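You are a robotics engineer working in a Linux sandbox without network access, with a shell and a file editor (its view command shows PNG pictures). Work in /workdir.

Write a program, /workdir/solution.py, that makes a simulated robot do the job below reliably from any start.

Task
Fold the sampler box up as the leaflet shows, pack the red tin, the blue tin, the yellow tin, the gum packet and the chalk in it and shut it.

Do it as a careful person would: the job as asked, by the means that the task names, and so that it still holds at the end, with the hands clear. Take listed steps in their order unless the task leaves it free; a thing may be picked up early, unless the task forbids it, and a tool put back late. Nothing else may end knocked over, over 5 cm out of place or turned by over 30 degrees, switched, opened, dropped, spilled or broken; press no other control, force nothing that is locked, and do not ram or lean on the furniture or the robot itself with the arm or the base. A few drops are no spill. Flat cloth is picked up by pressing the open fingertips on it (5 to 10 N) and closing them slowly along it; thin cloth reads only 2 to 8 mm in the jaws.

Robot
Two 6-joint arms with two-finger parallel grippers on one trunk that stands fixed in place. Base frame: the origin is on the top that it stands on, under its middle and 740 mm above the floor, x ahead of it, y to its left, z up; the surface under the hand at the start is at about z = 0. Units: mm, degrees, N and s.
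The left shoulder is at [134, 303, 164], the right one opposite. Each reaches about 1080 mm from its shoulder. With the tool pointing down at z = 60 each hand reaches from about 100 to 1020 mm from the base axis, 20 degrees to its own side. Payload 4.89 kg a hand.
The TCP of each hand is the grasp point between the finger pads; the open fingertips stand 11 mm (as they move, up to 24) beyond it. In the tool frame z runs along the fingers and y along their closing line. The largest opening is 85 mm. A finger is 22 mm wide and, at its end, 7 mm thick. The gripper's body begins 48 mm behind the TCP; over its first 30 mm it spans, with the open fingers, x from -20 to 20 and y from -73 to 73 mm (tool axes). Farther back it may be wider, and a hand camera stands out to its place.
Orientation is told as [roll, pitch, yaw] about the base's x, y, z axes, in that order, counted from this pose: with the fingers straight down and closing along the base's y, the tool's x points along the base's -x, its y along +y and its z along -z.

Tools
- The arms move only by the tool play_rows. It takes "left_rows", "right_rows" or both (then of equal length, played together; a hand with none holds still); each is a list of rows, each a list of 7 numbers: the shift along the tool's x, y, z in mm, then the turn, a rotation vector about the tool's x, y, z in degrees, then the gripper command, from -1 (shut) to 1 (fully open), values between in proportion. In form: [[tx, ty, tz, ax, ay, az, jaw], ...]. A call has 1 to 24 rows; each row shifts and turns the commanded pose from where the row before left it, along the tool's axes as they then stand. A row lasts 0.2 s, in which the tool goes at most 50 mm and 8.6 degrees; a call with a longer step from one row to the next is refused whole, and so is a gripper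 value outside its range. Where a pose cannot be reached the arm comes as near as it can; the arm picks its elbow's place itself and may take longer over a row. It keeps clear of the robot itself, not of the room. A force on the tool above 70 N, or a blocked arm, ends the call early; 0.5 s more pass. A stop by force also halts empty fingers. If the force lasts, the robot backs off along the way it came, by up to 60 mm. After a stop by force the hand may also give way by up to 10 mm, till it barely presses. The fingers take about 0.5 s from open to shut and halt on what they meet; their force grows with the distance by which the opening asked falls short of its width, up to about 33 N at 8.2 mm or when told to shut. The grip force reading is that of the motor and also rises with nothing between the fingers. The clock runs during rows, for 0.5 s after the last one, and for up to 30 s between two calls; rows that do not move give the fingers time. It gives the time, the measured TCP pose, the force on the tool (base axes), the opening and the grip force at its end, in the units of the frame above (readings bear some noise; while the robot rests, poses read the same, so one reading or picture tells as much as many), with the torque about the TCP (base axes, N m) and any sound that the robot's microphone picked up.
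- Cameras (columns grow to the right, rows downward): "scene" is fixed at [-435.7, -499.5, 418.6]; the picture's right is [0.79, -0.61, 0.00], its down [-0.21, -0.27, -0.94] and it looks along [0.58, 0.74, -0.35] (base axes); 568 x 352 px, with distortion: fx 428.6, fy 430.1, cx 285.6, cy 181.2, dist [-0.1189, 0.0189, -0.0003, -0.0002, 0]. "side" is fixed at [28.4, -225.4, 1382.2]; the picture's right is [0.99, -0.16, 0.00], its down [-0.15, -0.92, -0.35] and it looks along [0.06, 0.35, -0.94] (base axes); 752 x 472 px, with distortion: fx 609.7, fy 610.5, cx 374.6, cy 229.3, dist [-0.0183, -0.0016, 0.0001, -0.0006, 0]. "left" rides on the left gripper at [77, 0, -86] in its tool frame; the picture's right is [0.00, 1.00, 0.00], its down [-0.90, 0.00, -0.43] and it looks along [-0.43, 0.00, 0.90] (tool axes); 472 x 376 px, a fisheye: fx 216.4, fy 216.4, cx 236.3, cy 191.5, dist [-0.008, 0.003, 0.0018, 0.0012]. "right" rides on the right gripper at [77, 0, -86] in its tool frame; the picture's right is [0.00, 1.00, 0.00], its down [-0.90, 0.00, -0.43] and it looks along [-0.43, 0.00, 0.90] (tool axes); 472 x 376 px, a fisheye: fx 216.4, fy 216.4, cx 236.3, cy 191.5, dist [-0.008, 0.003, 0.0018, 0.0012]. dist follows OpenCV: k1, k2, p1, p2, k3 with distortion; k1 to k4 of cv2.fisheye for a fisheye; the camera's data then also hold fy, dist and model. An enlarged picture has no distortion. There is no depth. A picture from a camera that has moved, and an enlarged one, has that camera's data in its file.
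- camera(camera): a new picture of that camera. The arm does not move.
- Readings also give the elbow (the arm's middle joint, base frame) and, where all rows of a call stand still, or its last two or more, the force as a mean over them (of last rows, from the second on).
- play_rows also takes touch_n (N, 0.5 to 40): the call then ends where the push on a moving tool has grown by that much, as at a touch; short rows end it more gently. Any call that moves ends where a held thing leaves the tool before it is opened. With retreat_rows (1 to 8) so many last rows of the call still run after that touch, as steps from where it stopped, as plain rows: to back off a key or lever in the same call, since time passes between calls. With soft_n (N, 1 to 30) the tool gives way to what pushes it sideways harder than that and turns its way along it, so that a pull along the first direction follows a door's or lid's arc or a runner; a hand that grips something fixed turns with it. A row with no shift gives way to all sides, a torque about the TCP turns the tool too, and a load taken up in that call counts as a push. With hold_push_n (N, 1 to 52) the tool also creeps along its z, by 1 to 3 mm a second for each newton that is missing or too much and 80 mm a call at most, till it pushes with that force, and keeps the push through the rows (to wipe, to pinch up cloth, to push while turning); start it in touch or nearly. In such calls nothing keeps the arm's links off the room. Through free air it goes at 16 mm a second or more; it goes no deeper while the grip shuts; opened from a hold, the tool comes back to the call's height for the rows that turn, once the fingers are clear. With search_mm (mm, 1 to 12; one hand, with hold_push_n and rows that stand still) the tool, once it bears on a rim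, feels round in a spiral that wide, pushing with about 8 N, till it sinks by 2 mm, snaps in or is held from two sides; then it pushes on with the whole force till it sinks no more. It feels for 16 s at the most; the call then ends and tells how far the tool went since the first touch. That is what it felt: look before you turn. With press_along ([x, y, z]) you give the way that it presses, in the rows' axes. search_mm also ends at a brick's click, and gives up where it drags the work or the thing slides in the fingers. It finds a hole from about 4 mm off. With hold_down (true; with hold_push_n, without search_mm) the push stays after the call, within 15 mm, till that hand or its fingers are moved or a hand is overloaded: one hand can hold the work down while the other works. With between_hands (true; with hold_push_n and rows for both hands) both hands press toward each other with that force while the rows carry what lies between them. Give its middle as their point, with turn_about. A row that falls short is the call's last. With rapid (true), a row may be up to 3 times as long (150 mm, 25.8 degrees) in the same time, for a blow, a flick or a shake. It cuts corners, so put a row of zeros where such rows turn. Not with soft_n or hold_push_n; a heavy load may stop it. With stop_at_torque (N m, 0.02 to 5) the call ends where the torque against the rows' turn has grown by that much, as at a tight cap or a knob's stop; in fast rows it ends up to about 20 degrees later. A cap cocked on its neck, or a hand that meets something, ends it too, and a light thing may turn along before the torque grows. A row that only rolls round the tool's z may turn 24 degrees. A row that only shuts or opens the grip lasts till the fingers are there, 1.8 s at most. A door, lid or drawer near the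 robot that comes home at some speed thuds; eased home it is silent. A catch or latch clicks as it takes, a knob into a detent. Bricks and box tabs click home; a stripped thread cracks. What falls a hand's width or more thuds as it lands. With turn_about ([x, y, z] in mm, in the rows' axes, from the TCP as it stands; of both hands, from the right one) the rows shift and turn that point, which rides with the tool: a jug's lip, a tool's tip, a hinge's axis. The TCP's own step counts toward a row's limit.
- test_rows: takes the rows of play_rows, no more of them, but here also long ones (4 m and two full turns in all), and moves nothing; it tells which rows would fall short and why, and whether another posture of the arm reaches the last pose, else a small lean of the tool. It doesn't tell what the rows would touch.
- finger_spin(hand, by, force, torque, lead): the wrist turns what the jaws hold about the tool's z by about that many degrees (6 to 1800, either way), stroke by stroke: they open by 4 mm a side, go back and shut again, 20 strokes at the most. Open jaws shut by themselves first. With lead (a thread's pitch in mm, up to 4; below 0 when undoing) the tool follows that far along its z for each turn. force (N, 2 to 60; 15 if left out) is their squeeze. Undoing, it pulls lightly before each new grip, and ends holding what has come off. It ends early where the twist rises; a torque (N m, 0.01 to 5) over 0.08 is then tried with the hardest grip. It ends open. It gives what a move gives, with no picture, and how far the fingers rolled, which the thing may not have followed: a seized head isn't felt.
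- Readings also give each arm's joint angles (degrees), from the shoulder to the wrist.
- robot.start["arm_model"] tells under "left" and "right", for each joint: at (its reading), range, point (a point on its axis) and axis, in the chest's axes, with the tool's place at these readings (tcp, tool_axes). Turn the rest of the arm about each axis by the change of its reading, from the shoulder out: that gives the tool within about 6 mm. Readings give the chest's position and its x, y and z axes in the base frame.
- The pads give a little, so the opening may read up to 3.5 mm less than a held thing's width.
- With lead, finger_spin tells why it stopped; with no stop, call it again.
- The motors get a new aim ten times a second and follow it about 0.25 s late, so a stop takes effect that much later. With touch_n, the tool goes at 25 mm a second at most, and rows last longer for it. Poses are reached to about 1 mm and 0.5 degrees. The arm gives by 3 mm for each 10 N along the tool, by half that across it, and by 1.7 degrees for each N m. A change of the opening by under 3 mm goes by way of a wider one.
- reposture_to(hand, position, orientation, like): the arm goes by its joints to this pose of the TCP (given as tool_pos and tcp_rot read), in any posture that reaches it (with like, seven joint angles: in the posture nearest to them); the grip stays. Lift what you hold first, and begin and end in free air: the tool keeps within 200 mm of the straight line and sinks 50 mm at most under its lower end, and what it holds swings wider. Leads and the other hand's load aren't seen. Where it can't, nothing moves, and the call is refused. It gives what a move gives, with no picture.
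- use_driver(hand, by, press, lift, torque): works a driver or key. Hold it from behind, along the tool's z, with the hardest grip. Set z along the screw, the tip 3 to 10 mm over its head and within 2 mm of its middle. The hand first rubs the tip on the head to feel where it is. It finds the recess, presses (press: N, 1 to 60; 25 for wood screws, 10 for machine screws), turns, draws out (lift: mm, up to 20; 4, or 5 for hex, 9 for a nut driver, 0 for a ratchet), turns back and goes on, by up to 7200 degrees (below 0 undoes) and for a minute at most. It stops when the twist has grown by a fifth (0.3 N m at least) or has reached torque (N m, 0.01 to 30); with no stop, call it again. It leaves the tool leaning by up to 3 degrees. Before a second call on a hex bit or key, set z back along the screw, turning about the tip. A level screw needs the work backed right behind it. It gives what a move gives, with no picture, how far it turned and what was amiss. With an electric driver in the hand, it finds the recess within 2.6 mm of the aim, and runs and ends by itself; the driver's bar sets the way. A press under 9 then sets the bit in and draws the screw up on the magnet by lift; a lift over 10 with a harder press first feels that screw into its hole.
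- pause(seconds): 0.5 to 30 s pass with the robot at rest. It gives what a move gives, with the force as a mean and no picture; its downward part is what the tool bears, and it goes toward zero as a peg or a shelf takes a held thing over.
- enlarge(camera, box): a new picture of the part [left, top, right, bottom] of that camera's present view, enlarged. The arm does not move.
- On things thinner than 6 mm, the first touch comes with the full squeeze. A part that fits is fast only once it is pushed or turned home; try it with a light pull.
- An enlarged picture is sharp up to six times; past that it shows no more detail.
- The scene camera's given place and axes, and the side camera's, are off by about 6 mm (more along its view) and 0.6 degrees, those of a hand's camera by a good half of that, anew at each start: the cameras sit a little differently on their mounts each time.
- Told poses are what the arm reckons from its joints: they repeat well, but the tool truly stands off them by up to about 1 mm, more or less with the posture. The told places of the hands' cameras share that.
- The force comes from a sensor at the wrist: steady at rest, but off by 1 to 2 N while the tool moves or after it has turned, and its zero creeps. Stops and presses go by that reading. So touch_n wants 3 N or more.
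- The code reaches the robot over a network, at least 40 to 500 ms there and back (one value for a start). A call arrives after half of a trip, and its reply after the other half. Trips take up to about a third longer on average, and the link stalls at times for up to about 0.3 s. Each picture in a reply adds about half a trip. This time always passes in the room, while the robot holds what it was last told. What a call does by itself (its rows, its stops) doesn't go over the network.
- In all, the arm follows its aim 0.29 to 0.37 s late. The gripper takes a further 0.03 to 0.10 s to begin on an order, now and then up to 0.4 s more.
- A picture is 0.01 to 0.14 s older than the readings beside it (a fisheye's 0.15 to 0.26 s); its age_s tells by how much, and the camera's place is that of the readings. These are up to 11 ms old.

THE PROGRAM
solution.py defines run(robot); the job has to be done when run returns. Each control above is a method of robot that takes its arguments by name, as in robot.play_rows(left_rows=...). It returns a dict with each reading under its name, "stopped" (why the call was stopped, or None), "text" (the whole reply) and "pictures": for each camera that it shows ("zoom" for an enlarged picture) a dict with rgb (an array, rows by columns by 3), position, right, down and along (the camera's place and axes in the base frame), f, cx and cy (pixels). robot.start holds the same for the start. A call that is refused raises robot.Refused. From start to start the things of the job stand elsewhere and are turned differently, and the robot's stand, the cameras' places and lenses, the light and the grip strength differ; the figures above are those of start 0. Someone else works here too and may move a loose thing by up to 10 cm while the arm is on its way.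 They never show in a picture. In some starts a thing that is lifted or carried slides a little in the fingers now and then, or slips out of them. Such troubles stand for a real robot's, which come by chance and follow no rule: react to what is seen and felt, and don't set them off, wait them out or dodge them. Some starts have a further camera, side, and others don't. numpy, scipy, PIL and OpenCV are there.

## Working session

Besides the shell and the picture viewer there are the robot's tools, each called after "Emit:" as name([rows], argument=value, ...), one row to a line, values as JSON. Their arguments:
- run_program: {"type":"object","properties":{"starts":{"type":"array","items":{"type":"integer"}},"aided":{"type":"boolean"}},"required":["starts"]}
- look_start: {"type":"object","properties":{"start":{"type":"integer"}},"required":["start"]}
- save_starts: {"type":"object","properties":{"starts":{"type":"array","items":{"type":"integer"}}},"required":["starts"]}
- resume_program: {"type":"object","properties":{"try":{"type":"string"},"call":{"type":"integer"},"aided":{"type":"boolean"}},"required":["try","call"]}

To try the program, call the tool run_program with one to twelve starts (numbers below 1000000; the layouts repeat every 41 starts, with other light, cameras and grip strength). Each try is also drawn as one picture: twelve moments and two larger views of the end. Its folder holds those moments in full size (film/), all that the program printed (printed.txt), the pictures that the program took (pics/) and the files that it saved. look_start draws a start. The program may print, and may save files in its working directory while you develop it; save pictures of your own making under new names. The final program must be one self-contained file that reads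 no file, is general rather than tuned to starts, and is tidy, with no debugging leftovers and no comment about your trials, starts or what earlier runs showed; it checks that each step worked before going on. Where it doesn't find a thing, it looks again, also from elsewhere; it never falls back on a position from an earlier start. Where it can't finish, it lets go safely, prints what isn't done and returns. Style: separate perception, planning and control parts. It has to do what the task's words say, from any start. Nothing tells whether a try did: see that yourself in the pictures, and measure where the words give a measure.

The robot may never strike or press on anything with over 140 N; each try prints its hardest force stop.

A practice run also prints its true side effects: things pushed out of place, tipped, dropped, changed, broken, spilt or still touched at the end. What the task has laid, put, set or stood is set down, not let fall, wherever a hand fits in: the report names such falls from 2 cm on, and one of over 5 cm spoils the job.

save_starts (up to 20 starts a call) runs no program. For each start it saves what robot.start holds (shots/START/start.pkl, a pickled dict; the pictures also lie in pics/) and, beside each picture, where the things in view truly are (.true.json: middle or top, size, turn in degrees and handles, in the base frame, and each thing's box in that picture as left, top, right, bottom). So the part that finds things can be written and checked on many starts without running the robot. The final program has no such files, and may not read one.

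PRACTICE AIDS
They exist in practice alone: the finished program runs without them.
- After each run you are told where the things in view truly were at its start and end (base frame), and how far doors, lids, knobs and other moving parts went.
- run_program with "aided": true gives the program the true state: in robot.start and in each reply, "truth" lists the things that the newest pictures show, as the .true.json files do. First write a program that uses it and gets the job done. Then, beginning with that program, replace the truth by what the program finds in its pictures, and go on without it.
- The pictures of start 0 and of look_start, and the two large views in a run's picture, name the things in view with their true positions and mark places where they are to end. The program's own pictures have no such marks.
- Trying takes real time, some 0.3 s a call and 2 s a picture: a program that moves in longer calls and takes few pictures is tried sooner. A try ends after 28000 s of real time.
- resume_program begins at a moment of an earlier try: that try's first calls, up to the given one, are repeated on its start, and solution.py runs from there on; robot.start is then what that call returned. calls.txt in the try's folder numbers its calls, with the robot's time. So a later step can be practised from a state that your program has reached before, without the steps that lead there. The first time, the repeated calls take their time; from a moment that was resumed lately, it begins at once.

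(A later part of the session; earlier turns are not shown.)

```bash
cd /workdir && ls && wc -l src/*
```

```text
L.sh
blank.png
body.py
clean.py
d1.txt
d2.txt
dry.py
dry.sh
ed.py
ev.py
ev2.py
ev3.py
exp.py
hk.py
kin.py
lib.py
m.png
m2.png
mk.sh
mont.py
opts.py
parts.py
pics
pl.py
runs
s1.py
s2.py
shots
solution.py
src
start0
summ.py
summ2.py
t.py
th.py
v040.py
v050.py
vis.py
vk.py
  113 src/a_geom.py
   66 src/b_1model.py
  246 src/b_2see.py
   86 src/b_3things.py
  271 src/c_plan.py
  232 src/c_strokes.py
  163 src/d_ctrl.py
  135 src/dbg.py
  429 src/e_job.py
   22 src/main.py
 1763 total
```

```bash
cd /workdir && cat src/b_3things.py && cat ev3.py ev2.py pl.py
```

```text
# ----------------------------------------------------------------------------
# Perception: the table's edge and the things to pack
# ----------------------------------------------------------------------------

THING_HEIGHT, BOARD_HEIGHT = 18, 9


def morphed(mask, operation, size):
    return cv2.morphologyEx(np.uint8(mask), operation, np.ones((size, size))) > 0


def white(view):
    return (np.abs(view.redness) < 0.05) & (np.abs(view.yellowness) < 0.07) & (view.light > -0.1)


def green(view):
    """What is green but is not the mat, which has one colour over wide stretches."""
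    like_mat = cv2.blur(np.hypot(view.redness - MAT_REDNESS, view.yellowness - MAT_YELLOWNESS), (3, 3)) < 0.055
    mat = morphed(morphed(like_mat, cv2.MORPH_OPEN, 11), cv2.MORPH_DILATE, 5)
    return (view.redness < -0.045) & (view.yellowness > -0.04) & ~mat


# A thing's length and width, and its colour as a test on a view.
Kind = namedtuple("Kind", "length width colour")
THINGS = {
    "red tin": Kind(39, 39, lambda view: (view.redness > 0.4) & (view.yellowness < 0.17)),
    "blue tin": Kind(39, 39, lambda view: (view.yellowness < -0.06) & (view.yellowness + view.redness < -0.14)),
    "yellow tin": Kind(39, 39, lambda view: view.yellowness - 0.8 * np.abs(view.redness) > 0.3),
    "gum packet": Kind(52, 32, white),
    "chalk": Kind(52, 32, green),
}
# The middle of a thing's underside and the bearing of its length.
Sighting = namedtuple("Sighting", "foot yaw")


def table_edge(views):
    """The x at which the mat ends behind the robot."""
    x, y = np.meshgrid(np.arange(-260, 0, 2.0), np.arange(-100, 560, 10.0))
    points = np.stack([x, y, 0 * x], -1)
    green = sum(view.at(view.mat, points) * view.shows(points) for view in views).sum(0)
    return x[0, np.argmax(ndimage.minimum_filter1d(green, 5, origin=-2) > 0.3 * green.max())]


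def footprint(view, mask, middle, level, lowest):
    """The middle, length, width and bearing of a thing that stands on `level` and fills the mask from `lowest` up."""
    span = np.arange(-60, 61.0)
    grid = np.stack(np.meshgrid(span + middle[0], span + middle[1], level), -1)[:, :, 0]
    covered = (view.at(mask, grid + lowest * Z) > 0.5) & (view.at(mask, grid + THING_HEIGHT * Z) > 0.5)
    if covered.sum() < 20:
        return middle, 0, 0, 0
    centre, (length, width), yaw = cv2.minAreaRect(np.float32(grid[covered][:, :2]))
    return np.array([*centre, level]), max(length, width), min(length, width), yaw + 90 * (width > length)


def patches(view, colour):
    """Convex patches of a colour, with the white print on them filled in."""
    coloured = morphed(morphed(colour(view), cv2.MORPH_CLOSE, 3), cv2.MORPH_OPEN, 3)
    labels, count = ndimage.label(morphed(coloured | morphed(white(view), cv2.MORPH_OPEN, 3), cv2.MORPH_CLOSE, 7))
    grain = view.light - cv2.blur(view.light, (9, 9))
    for label in 1 + np.flatnonzero(np.bincount(labels[coloured], minlength=count + 1)[1:] > 60):
        patch = np.zeros(coloured.shape, np.float32)
        cv2.fillConvexPoly(patch, cv2.convexHull(np.int32(np.argwhere(coloured & (labels == label))[:, ::-1])), 1)
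        core = morphed(patch, cv2.MORPH_ERODE, 5)
        dull = not core.any() or (grain[core].std() < 0.04 and view.light[core].mean() < 0.2)
        if coloured[patch > 0].mean() > (0.75 if colour is white else 0.4) and not (colour is green and dull):
            yield patch


def find_thing(view, kind, place):
    """The patch of a thing's colour that best has its size, or None. `place` is the box's."""
    best, least_misfit = None, 11
    for patch in patches(view, kind.colour):
        middle = view.on_level(np.argwhere(patch).mean(0)[::-1], THING_HEIGHT)
        sight = view.camera()[0] - middle
        around = morphed(patch, cv2.MORPH_DILATE, 11) & ~morphed(patch, cv2.MORPH_DILATE, 5)
        if not view.shows(middle) or np.hypot(*sight[:2]) > 1.2 * sight[2] or (view.mat + view.card)[around].mean() < 0.6:
            continue
        level = CARD if np.abs(place.local(middle)[:2]).max() < 80 else BOARD_HEIGHT * (view.mat[around].mean() < 0.7)
        for lowest in range(0, THING_HEIGHT + 1, 3):
            foot, length, width, yaw = footprint(view, patch, middle, level, lowest)
            misfit = np.hypot(length - kind.length, width - kind.width)
            if misfit < least_misfit and foot[1] > -120:
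                best, least_misfit = Sighting(foot, yaw), misfit
    return best


exec(open('/workdir/pl.py').read())
import sys
E=[]
for a in sys.argv[1:]:
  run=tuple(map(int,a.split('/')))
  for r in recs(run,['thing']):
    v,=r['V'](); s=find_thing(v,THINGS[r['name']],Place(*r['place'])); t=r['item']
    if s and t:
        e=np.r_[s.foot-t[0],wrap(s.yaw-t[1],180)*('tin' not in r['name'])]; E.append(e)
        if np.abs(e).max()>2.5: print(run,r['n'],r['name'],e)
    elif s or t: print(run,r['n'],r['name'],'found' if s else 'MISSED',(s or t)[0],v.shows((s or t)[0]))
print(len(E),np.std(E,0))
exec(open('/workdir/pl.py').read())
import json
miss=[]; N=0; E={k:[] for k in THINGS}
for n in range(40):
  T={}
  for f in glob.glob(f'shots/{n}/pics/*.true.json'):
    for t in json.load(open(f))['things']:
      if t['name'] in('tin','chalk','gum packet'): T[tuple(t['centre'])]=t
  c=[np.array(k) for k,t in T.items() if t['name']=='chalk']
  if len(T)!=5: print('skip',n); continue
  T=dict(zip(THINGS,sorted(T.values(),key=lambda t:-np.linalg.norm(t['centre']-c[0]))))
  for h in HANDS:
    v=viewof(glob.glob(f'shots/{n}/pics/*{h}.png')[0],85)
    for k,kind in THINGS.items():
        s=find_thing(v,kind,Place(0,200,0)); c=np.array(T[k]['centre']); d=c-v.camera()[0]
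        if s:
            P=s.foot+18*Z+Place(0,0,s.yaw).along(np.random.uniform(-1,1,(300,3))*[16,9,0]); hp=v.at(v.light-cv2.blur(v.light,(7,7)),P).std()
        if s and np.hypot(*(s.foot-c)[:2])>15: miss.append((n,h[0],k[:3],'WRONG',(s.foot-c).round().tolist(),round(float(hp),3)))
        elif s: E[k].append([*(s.foot-c)[:2],hp*100])
        if np.hypot(*d[:2])>.8*-d[2] or not v.shows(c+np.array([35*bearing(a) for a in range(0,360,20)])).all(): continue
        N+=1
        if not s: miss.append((n,h[0],k[:3]))
print(N,*miss,sep='\n')
for k,e in E.items(): e=np.array(e); print(k,len(e),e.mean(0),e.std(0),e.min(0))
import glob
src=''.join(open(f).read() for f in ['src/a_geom.py']+sorted(glob.glob('src/b_*.py'))+['src/c_plan.py','src/c_strokes.py','src/d_ctrl.py']); exec(src)
np.set_printoptions(suppress=True,precision=1,linewidth=200)
NAMES=['base','sh','up','el','fore','w1','w2','w3','kn','f1','f2','cam']
def why(place,hand,stroke,hold):
    W=place.pose(stack(stroke));H=place.pose(hold[-1]); a,A=leeway(hand,joints(hand,W),W.gap); b,B=leeway(OTHER[hand],joints(OTHER[hand],H),H.gap)
    w=min((round(float(least_gap(A[k,i:i+1],LINK_RADIUS[i:i+1],B[j:j+1],LINK_RADIUS[j:j+1]))),k,NAMES[i],NAMES[j]) for k in range(0,len(A),3) for i in range(12) for j in range(12))
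    return round(a.min()),round(b),w
import vis,time,pickle
from PIL import Image
def viewof(f,gap=0):
    c=vis.load(f); h='left' if 'left' in f else 'right'
    A=np.array([c['right'],c['down'],c['along']]); T=np.array([[0,1,0],[-.904,0,-.4276],[-.4276,0,.904]]); R=A.T@T
    p=Pose(c['position']-R@[77,0,-86],R,gap); B=links(h,joints(h,p),gap)[1]
    return View(h,c,np.zeros(6),(np.vstack([B[:11],MAST]),np.r_[LINK_RADIUS[:11],MAST_RADIUS]))
def draw(box,view,k=1.5,reach=2):
    im=cv2.resize(np.uint8(view.rgb),None,fx=k,fy=k,interpolation=cv2.INTER_CUBIC)
    p,a,s=seen_rim(box,view)
    for q in view.pixels(p[s]): cv2.circle(im,tuple(int(v) for v in np.round((q+.5)*k-.5)),0,(255,0,255),-1)
    for q in outline_marks(box,view,reach)[1]: cv2.circle(im,tuple(int(v) for v in np.round((q+.5)*k-.5)),1,(255,255,0),-1)
    return im
def show(ims,n=3,f='m.png'):
    while len(ims)%n: ims=ims+[ims[0]*0]
    Image.fromarray(np.vstack([np.hstack(ims[i:i+n]) for i in range(0,len(ims),n)])).save(f)
def fmt(box): return str(np.array(box.place).round(1))+' '+' '.join(f"{k if isinstance(k,str) else k[0][0]+''.join('+-'[i<0] for i in k[1:])}={v:.1f}" for k,v in box.angles.items())
def parts(hand,pose):
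    q=joints(hand,pose); body,r=links(hand,q,pose.gap)[1],LINK_RADIUS
    def w(I,J,B2=None,r2=None):
        B2=body if B2 is None else B2; r2=r if r2 is None else r2
        return min((round(float(least_gap(body[i:i+1],r[i:i+1],B2[j:j+1],r2[j:j+1]))),NAMES[i],NAMES[j] if B2 is body else j) for i in I for j in J)
    return dict(q=q.round(),self=w(range(3),range(5,12)),fore=w([4],range(8,12)),mast=w(range(2,12),range(3),MAST,MAST_RADIUS),table=round((body[...,2].min(-1)-r)[[5,6,7,11]].min()))
def pair(L,R):
    A=links('left',joints('left',L),L.gap)[1];B=links('right',joints('right',R),R.gap)[1]
    return min((round(float(least_gap(A[i:i+1],LINK_RADIUS[i:i+1],B[j:j+1],LINK_RADIUS[j:j+1]))),NAMES[i],NAMES[j]) for i in range(12) for j in range(12))
import os
def recs(run,tags=None):
    d=glob.glob(f'/workdir/runs/{run:03d}_*' if isinstance(run,int) else '/workdir/runs/%03d_start%d'%run)[0]
    F=sorted(glob.glob(d+'/pics/*.png'),key=lambda f:int(os.path.basename(f).split('_')[0])); F=dict(zip([int(l.split()[0]) for l in open(d+'/calls.txt') if ' camera' in l or ' enlarge' in l][::-1],F[::-1]))
    for r in pickle.load(open(d+'/rec.pkl','rb')):
        if tags and r['tag'] not in tags: continue
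        for k in('prior','true','est'):
            if r.get(k): r[k]=Box(Place(*r[k][0]),r[k][1])
        r['run']=run; r['V']=lambda r=r:[View(h,vis.load(F[n]),m,b) for h,n,m,b in r['views']]
        yield r
```

```bash
cd /workdir && cat src/a_geom.py src/b_1model.py src/b_2see.py
```

```text
"""Fold the sampler box, pack the five things in it and shut it.

Parts: geometry, perception, planning, control, and the job that joins them.
Lengths are in mm, angles in degrees, forces in N.
"""
import heapq
import itertools
from collections import namedtuple

import cv2
import numpy as np
from scipy import ndimage, optimize
from scipy.spatial.transform import Rotation

# ----------------------------------------------------------------------------
# Geometry
# ----------------------------------------------------------------------------

X, Y, Z = np.eye(3)
HANDS = ("left", "right")
OTHER = {"left": "right", "right": "left"}
FINGERS_DOWN = np.diag([-1.0, 1.0, -1.0])
WIDEST = 85.0
HALF_FINGER = 11.0

# A TCP place, the tool's axes as columns, and the opening of the jaws.
Pose = namedtuple("Pose", "p R gap")


class Trouble(Exception):
    """A step cannot be done, or did not work."""


def sin(a):
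    return np.sin(np.radians(a))


def cos(a):
    return np.cos(np.radians(a))


def dot(a, b):
    return (a * b).sum(-1)


def wrap(a, period=360):
    return (a + period / 2) % period - period / 2


def bearing(a):
    return np.array([cos(a), sin(a), 0.0])


def turn(axis, angle):
    return cv2.Rodrigues(np.asarray(axis, float) * np.radians(angle))[0]


def tool_axes(yaw, lean=0, toward=0):
    """Fingers down and turned by yaw, then the wrist leant toward a bearing."""
    return turn(bearing(toward + 90), lean) @ turn(Z, yaw) @ FINGERS_DOWN


def tip_reach(gap):
    """How far the fingertips stand beyond the TCP at this opening."""
    return np.sqrt(57.5 ** 2 - (gap / 2 - 5.7) ** 2) - 33.9


def tip_at(point, axes, gap=0, x=0, y=0):
    """The pose that puts the point (x, y) of the fingertips' plane on `point`."""
    return Pose(np.asarray(point, float) - axes @ [x, y, tip_reach(gap)], axes, gap)


def shifted(pose, by):
    return pose._replace(p=pose.p + by)


def between(start, end, share):
    swing = Rotation.from_matrix(start.R.T @ end.R).as_rotvec(degrees=True)
    return Pose(start.p + share * (end.p - start.p), start.R @ turn(swing, share), start.gap)


def least_gap(first, first_radius, second, second_radius):
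    """The least distance between two sets of capsules."""
    a, b = first[..., :, None, 0, :], second[..., None, :, 0, :]
    u, v, w = first[..., :, None, 1, :] - a, second[..., None, :, 1, :] - b, a - b
    uu, uv, vv, uw, vw = dot(u, u), dot(u, v), dot(v, v), dot(u, w), dot(v, w)
    s = np.clip((uv * vw - vv * uw) / (uu * vv - uv * uv + 1e-6), 0, 1)
    t = np.clip((uv * s + vw) / vv, 0, 1)
    s = np.clip((uv * t - uw) / uu, 0, 1)
    apart = np.linalg.norm(w + s[..., None] * u - t[..., None] * v, axis=-1)
    return (apart - first_radius[:, None] - second_radius).min((-1, -2))


class Place(namedtuple("Place", "x y yaw")):
    """A frame on the table."""

    def along(self, direction):
        return np.asarray(direction, float) @ turn(Z, self.yaw).T

    def point(self, local):
        return self.along(local) + [self.x, self.y, 0]

    def local(self, point):
        return (np.asarray(point, float) - [self.x, self.y, 0]) @ turn(Z, self.yaw)

    def offset(self, other):
        """About how far the base's rim lies from where it does in another place."""
        return np.hypot(self.x - other.x, self.y - other.y) + 1.4 * abs(wrap(self.yaw - other.yaw))

    def pose(self, local):
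        return Pose(self.point(local.p), turn(Z, self.yaw) @ local.R, local.gap)


# ----------------------------------------------------------------------------
# The box: its cut, in a frame with u across the base and v toward the front
# ----------------------------------------------------------------------------

CARD = 3.0
# A panel hangs on its parent by a crease through `hinge` and lies toward the bearing `out` of it.
Panel = namedtuple("Panel", "parent hinge out outline")
# Where the base lies, and the angle of each crease that is not flat.
Box = namedtuple("Box", "place angles")


def mirrored(half):
    return half + [(-u, v) for u, v in half[::-1]]


def cut():
    panels = {
        "base": Panel(None, None, None, mirrored([(81.3, -81.8), (81.3, 81.8)])),
        "front": Panel("base", (0, 81.8), 90, mirrored([(82.7, 81.8), (82.7, 130.7)])),
        "top": Panel("front", (0, 130.7), 90, mirrored([(82.7, 130.7), (82.7, 136.6)])),
        "inner": Panel("top", (0, 136.6), 90, mirrored([(78, 136.6), (75.5, 182)])),
        "back": Panel("base", (0, -81.8), 270, mirrored([(81.3, -130.6), (81.3, -81.8)])),
        "lid": Panel("back", (0, -130.6), 270, mirrored([(77.4, -283.1), (77.4, -130.6)])),
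        "flap": Panel("lid", (0, -283.1), 270, mirrored([(60, -321), (72, -283.1)])),
    }
    for s in (1, -1):
        def on_side(outline):
            return [(s * u, v) for u, v in outline[::s]]
        panels["side", s] = Panel("base", (s * 81.3, 0), 90 - 90 * s,
                                  on_side([(81.3, -78.3), (129, -78.3), (129, 78.3), (81.3, 78.3)]))
        panels["ear", s, 1] = Panel(("side", s), (0, 78.3), 90,
                                    on_side([(84.8, 78.3), (127.3, 78.3), (127.3, 118), (117.5, 137.8), (84.8, 137.8)]))
        panels["ear", s, -1] = Panel(("side", s), (0, -78.3), 270,
                                     on_side([(84.8, -133), (117.5, -133), (127.3, -113), (127.3, -78.3), (84.8, -78.3)]))
        panels["tab", s] = Panel("inner", (0, 182), 90, on_side([(27, 182), (62, 182), (62, 185), (27, 185)]))
        panels["wing", s] = Panel("lid", (s * 77.4, 0), 90 - 90 * s,
                                  on_side([(77.4, -273), (115, -258), (115, -178), (102, -153), (86, -138), (77.4, -135.5)]))
    return panels


PANELS = cut()


def frames(angles):
    """For each panel the turn and shift that take it from the flat blank to the box with these crease angles."""
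    found = {"base": (np.eye(3), np.zeros(3))}
    for name, panel in PANELS.items():
        if panel.parent:
            axes, shift = found[panel.parent]
            fold, hinge = turn(bearing(panel.out - 90), angles.get(name, 0)), np.array([*panel.hinge, CARD / 2])
            found[name] = (axes @ fold, axes @ (hinge - fold @ hinge) + shift)
    return found


def corners(angles):
    """The corners of each panel's middle plane."""
    return {name: np.c_[PANELS[name].outline, np.full(len(PANELS[name].outline), CARD / 2)] @ axes.T + shift
            for name, (axes, shift) in frames(angles).items()}


def skeleton(angles, names):
    """Edges and diagonals of some panels, as segments to keep clear of."""
    return np.array([[ring[i], ring[i - skip]] for name, ring in corners(angles).items() if name in names
                     for skip in (1, 2) for i in range(len(ring) if skip == 1 else 2)])


# ----------------------------------------------------------------------------
# Perception: the box
# ----------------------------------------------------------------------------

MOUNT_SPREAD = np.array([3, 3, 3, 0.4, 0.4, 0.4])
MAT_REDNESS, MAT_YELLOWNESS = -0.26, 0.125


def without_cast(redness, yellowness):
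    """Take out a camera's colour cast, by the green of the mat."""
    green = (redness < 0) & (yellowness > 0) & (np.abs(yellowness - redness - MAT_YELLOWNESS + MAT_REDNESS) < 0.13)
    if green.sum() < 1000:
        return redness, yellowness
    return redness - np.median(redness[green]) + MAT_REDNESS, yellowness - np.median(yellowness[green]) + MAT_YELLOWNESS


class View:
    """A picture of a hand's fisheye. `mount` corrects the camera's told place; `blockers` are capsules in the way."""

    def __init__(self, hand, picture, mount, blockers):
        self.hand, self.picture, self.mount, self.blockers = hand, picture, mount, blockers
        self.rgb = np.asarray(picture["rgb"], np.float32)
        red, green, blue = np.moveaxis(np.log(cv2.GaussianBlur(self.rgb, (0, 0), 0.8) + 6), -1, 0)
        self.redness, self.yellowness = without_cast(red - green, green - blue)
        self.light = (red + green + blue) / 3
        self.mat = np.float32((self.redness < -0.12) & (self.yellowness > 0))
        self.card = np.float32((self.redness > 0.03) & (self.yellowness > 0.08))
        self.light -= (self.light * self.mat).sum() / max(self.mat.sum(), 1)

    def camera(self, mount=None):
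        mount = self.mount if mount is None else mount
        axes = np.array([self.picture[key] for key in ("right", "down", "along")], float)
        return self.picture["position"] + mount[:3] @ axes, turn(mount[3:], 1) @ axes

    def pixels(self, points, mount=None):
        (eye, axes), lens = self.camera(mount), self.picture
        local = (points - eye) @ axes.T
        radius = np.hypot(local[..., 0], local[..., 1]) + 1e-9
        angle = np.arctan2(radius, local[..., 2])
        scale = angle * np.polyval([*lens["dist"][::-1], 1], angle ** 2) / radius
        return local[..., :2] * scale[..., None] * [lens["f"], lens["fy"]] + [lens["cx"], lens["cy"]]

    def on_level(self, pixels, z):
        """Where the rays of these pixels meet a level plane."""
        (eye, axes), lens = self.camera(), self.picture
        bent = (np.asarray(pixels, float) - [lens["cx"], lens["cy"]]) / [lens["f"], lens["fy"]]
        radius = np.linalg.norm(bent, axis=-1, keepdims=True) + 1e-9
        angle = radius / np.polyval([*lens["dist"][::-1], 1], radius ** 2)
        rays = np.concatenate([bent / radius * np.sin(angle), np.cos(angle)], -1) @ axes
        return eye + rays * (z - eye[2]) / np.minimum(rays[..., 2:], -1e-3)

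    def framed(self, pixels):
        rows, columns = self.light.shape
        return ((pixels > 3).all(-1) & (pixels < [columns - 4, rows - 4]).all(-1)
                & (np.linalg.norm(pixels - [self.picture["cx"], self.picture["cy"]], axis=-1) < 0.48 * columns))

    def shows(self, points):
        """Which points lie in the picture and are not hidden by the robot."""
        sight = np.stack([np.broadcast_to(self.camera()[0], points.shape), points], -2)[..., None, :, :]
        return self.framed(self.pixels(points)) & (least_gap(sight, np.zeros(1), *self.blockers) > 0)

    def at(self, layer, points):
        pixels = np.float32(self.pixels(points)).reshape(len(points), -1, 2)
        return cv2.remap(layer, pixels, None, cv2.INTER_LINEAR).reshape(points.shape[:-1] + layer.shape[2:])


def rim_of(outline):
    """Points along the edges of both faces of a panel, and the edges' directions."""
    ring = np.c_[outline, np.zeros(len(outline))]
    rim = [(a + (b - a) * (i + 0.5) / count + z * Z, (b - a) / np.linalg.norm(b - a))
           for a, b in zip(ring, np.roll(ring, -1, 0)) for count in [int(np.linalg.norm(b - a) / 6)]
           for i in range(count) for z in (0, CARD)]
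    return np.array(rim).transpose(1, 0, 2)


RIMS = {name: rim_of(panel.outline) for name, panel in PANELS.items()}
RIM_PANEL = np.concatenate([np.full(rim.shape[1], i) for i, rim in enumerate(RIMS.values())])


def rim_points(box):
    return box.place.point(np.vstack([RIMS[name][0] @ axes.T + shift for name, (axes, shift) in frames(box.angles).items()]))


def first_hit(box, eye, points):
    """At what share of the way from the eye to each point the ray first meets card."""
    eye, points = box.place.local(eye), box.place.local(points)
    nearest = np.full(points.shape[:-1], np.inf)
    for name, (axes, shift) in frames(box.angles).items():
        ring = np.c_[PANELS[name].outline, np.zeros(len(PANELS[name].outline))]
        faces = np.vstack([np.cross(np.roll(ring, -1, 0) - ring, Z), Z, -Z])
        ahead = np.r_[dot(faces[:-2], ring), CARD, 0] - faces @ ((eye - shift) @ axes)
        closing = (points - eye) @ axes @ faces.T + 1e-12
        enters = np.where(closing < 0, ahead / closing, 0).max(-1)
        leaves = np.where(closing > 0, ahead / closing, np.inf).min(-1)
        nearest = np.minimum(nearest, np.where(enters < leaves, enters, np.inf))
    return nearest


def seen_rim(box, view):
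    """The rim points, the directions across their edges as the camera sees them, and which of them it shows."""
    eye, points = view.camera()[0], rim_points(box)
    along = box.place.along(np.vstack([RIMS[name][1] @ axes.T for name, (axes, _) in frames(box.angles).items()]))
    across = np.cross(along, points - eye)
    across /= np.linalg.norm(across, axis=-1, keepdims=True)
    middles = box.place.point([ring.mean(0) for ring in corners(box.angles).values()])
    across *= np.sign(dot(across, points - middles[RIM_PANEL]))[:, None]
    return points, across, view.shows(points) & (first_hit(box, eye, points) > 0.998)


def outline_marks(box, view, reach):
    """Where card gives way to the mat within `reach` of the box's expected outline.

    Gives the numbers of the rim points, the pixels found for them, and the outline's normals in the picture.
    """
    points, across, shown = seen_rim(box, view)
    beyond = points[:, None] + across[:, None] * np.array([0.1, 2.5, 5])[:, None]
    index = np.flatnonzero(shown & np.isinf(first_hit(box, view.camera()[0], beyond)).all(1))
    if not len(index):
        return index, np.zeros((0, 2)), np.zeros((0, 2))
    centre = view.pixels(points[index])
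    normal = view.pixels(points[index] + across[index]) - centre
    scale = np.linalg.norm(normal, axis=-1, keepdims=True)
    normal /= scale
    steps, flank = np.arange(-40, 40.1, 0.5), 6
    lines = np.float32(centre[:, None] + normal[:, None] * steps[:, None])
    card, mat, rgb = (cv2.remap(layer, lines, None, cv2.INTER_LINEAR) for layer in (view.card, view.mat, view.rgb))
    brown = rgb[..., 0] - rgb[..., 1]
    fall = -ndimage.gaussian_filter1d(brown, 2, order=1)
    fitting = (np.roll(card, flank, 1) * np.roll(mat, -flank, 1) > 0.5) & (np.abs(steps) < np.minimum(reach * scale + 1, 35))
    worth = fall * fitting * view.framed(lines) * (1 - np.abs(steps) / 80)
    row, best = np.arange(len(index))[:, None], worth.argmax(1)[:, None]
    window = brown[row, np.clip(best + np.arange(-flank - 1, flank + 2), 0, len(steps) - 1)]
    inner, outer = window[:, :3].mean(1), window[:, -3:].mean(1)
    share = (window[:, 3:-3].mean(1) - outer) / np.maximum(inner - outer, 1)
    offset = steps[best[:, 0]] + (share - 0.5) * (2 * flank - 3) * 0.5
    found = worth.max(1) > 0.3
    return index[found], (centre + normal * offset[:, None])[found], normal[found]


def fit_outline(box, views, free=(), reaches=(9, 4, 2), calibrate=False):
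    """Move the box, its `free` creases and perhaps the cameras' mounts until the outline lies on that in the views.

    Gives the box and the number of marks that agree with it.
    """
    free = list(free)
    hands = sorted({view.hand for view in views}) if calibrate else []
    first = np.r_[box.place, [box.angles.get(name, 0) for name in free], np.zeros(6 * len(hands))]
    spread = np.r_[4, 4, 2, np.full(len(free), 3), np.tile(MOUNT_SPREAD, len(hands))]

    def unpack(x):
        return (Box(Place(*x[:3]), {**box.angles, **dict(zip(free, x[3:]))}),
                dict(zip(hands, x[3 + len(free):].reshape(-1, 6))))

    def misses(x):
        trial, mounts = unpack(x)
        points = rim_points(trial)
        return np.concatenate([dot(view.pixels(points[index], mounts.get(view.hand)) - pixels, normal)
                               for view, (index, pixels, normal) in zip(views, marks)])

    x = first
    for reach in reaches:
        marks = [outline_marks(unpack(x)[0], view, reach) for view in views]
        for _ in range(3):
            weight = (1 + (misses(x) / (0.3 * reach)) ** 2) ** -0.5
            x = optimize.least_squares(lambda y: np.r_[weight * misses(y), (y - first) / spread], x,
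                                       x_scale=spread, max_nfev=4).x
        for view in views:
            view.mount = unpack(x)[1].get(view.hand, view.mount)
    return unpack(x)[0], int((np.abs(misses(x)) < 1.5).sum())


def face_points(angles):
    """Points on the panels, a little inside their rims."""
    rings = [ring for name, ring in corners(angles).items() if name not in ("top", ("tab", 1), ("tab", -1))]
    return np.vstack([ring.mean(0) + 0.8 * (ring + share * (np.roll(ring, 1, 0) - ring) - ring.mean(0))
                      for ring in rings for share in (0, 0.33, 0.67)])


def bare_share(box, views):
    """How much of where the box is expected shows the mat instead."""
    points = box.place.point(face_points(box.angles))
    bare = np.concatenate([view.at(view.mat, points)[view.shows(points)] for view in views])
    return bare.sum() / max(len(bare), 10)


def search_place(box, views, edge, reach, swing):
    """The place, within `reach` and `swing` of the box's, that puts most of it on card and least on the mat."""
    grid = np.arange(-reach, reach + 1, 10.0)
    spots = np.stack(np.meshgrid(grid + box.place.x, grid + box.place.y, 0), -1).reshape(-1, 1, 3)
    best = (-np.inf, box.place)
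    for yaw in np.arange(-swing, swing + 1, 4.0) + box.place.yaw:
        points = spots + Place(0, 0, yaw).along(face_points(box.angles))
        over_table = points[..., 0] > edge
        worth = sum((view.at(view.card, points) * over_table - 4 * view.at(view.mat, points)).sum(1) for view in views)
        best = max(best, (worth.max(), Place(*spots[worth.argmax(), 0, :2], yaw)))
    return box._replace(place=best[1])


def hanging_on(name):
    return [name] + [lower for child, panel in PANELS.items() if panel.parent == name for lower in hanging_on(child)]


def edge_evidence(box, views, names):
    """How clearly the views show edges where these panels have theirs, less what shows mat in their place."""
    mine = np.isin(RIM_PANEL, [list(PANELS).index(name) for name in names])
    evidence = []
    for view in views:
        points, across, shown = seen_rim(box, view)
        pixel = np.linalg.norm(points - view.camera()[0], axis=-1, keepdims=True) / view.picture["f"]
        flanks = points[:, None] + (across * pixel)[:, None] * np.array([-1.2, 1.2])[:, None]
        step = np.hypot(np.diff(view.at(view.light, flanks)), 1.5 * np.diff(view.at(view.redness, flanks)))[:, 0]
        bare = view.at(view.mat, points - 3 * across * pixel) * np.isfinite(first_hit(box, view.camera()[0], points - 6 * across * pixel))
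        evidence.append((np.minimum(step / 0.15, 1) - 0.25 - bare)[shown & mine])
    return np.concatenate(evidence).sum()


def search_angles(box, views, trials):
    """The crease angles, out of these trials, that the views bear out best."""
    names = list({lower for trial in trials for name in trial for lower in hanging_on(name)})
    return max((box._replace(angles={**box.angles, **trial}) for trial in trials),
               key=lambda trial: edge_evidence(trial, views, names))


def relocate(box, views, edge, trials):
    """Bring what is believed of the box up to date. `trials` holds angles to try for the creases in doubt."""
    def bent(guess):
        return search_angles(guess, views, trials) if trials else guess

    def refined(guess):
        guess = bent(fit_outline(guess, views, reaches=(14, 7, 3))[0])
        return fit_outline(guess, views, guess.angles, reaches=(4, 2))

    found, marks = refined(box)
    if marks < 60 or bare_share(found, views) > 0.06 or found.place.offset(box.place) > 12:
        rivals = [refined(guess) for guess in (bent(box), search_place(box, views, edge, 130, 44))]
        found, marks = max((found, marks), *rivals, key=lambda fit: fit[1])
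    if marks < 25:
        raise Trouble("the box is not to be seen")
    return found


def has_moved(box, views):
    found, marks = fit_outline(box, views, reaches=(9, 4))
    return found.place.offset(box.place) > 8 or marks < 12 or bare_share(box, views) > 0.12
```

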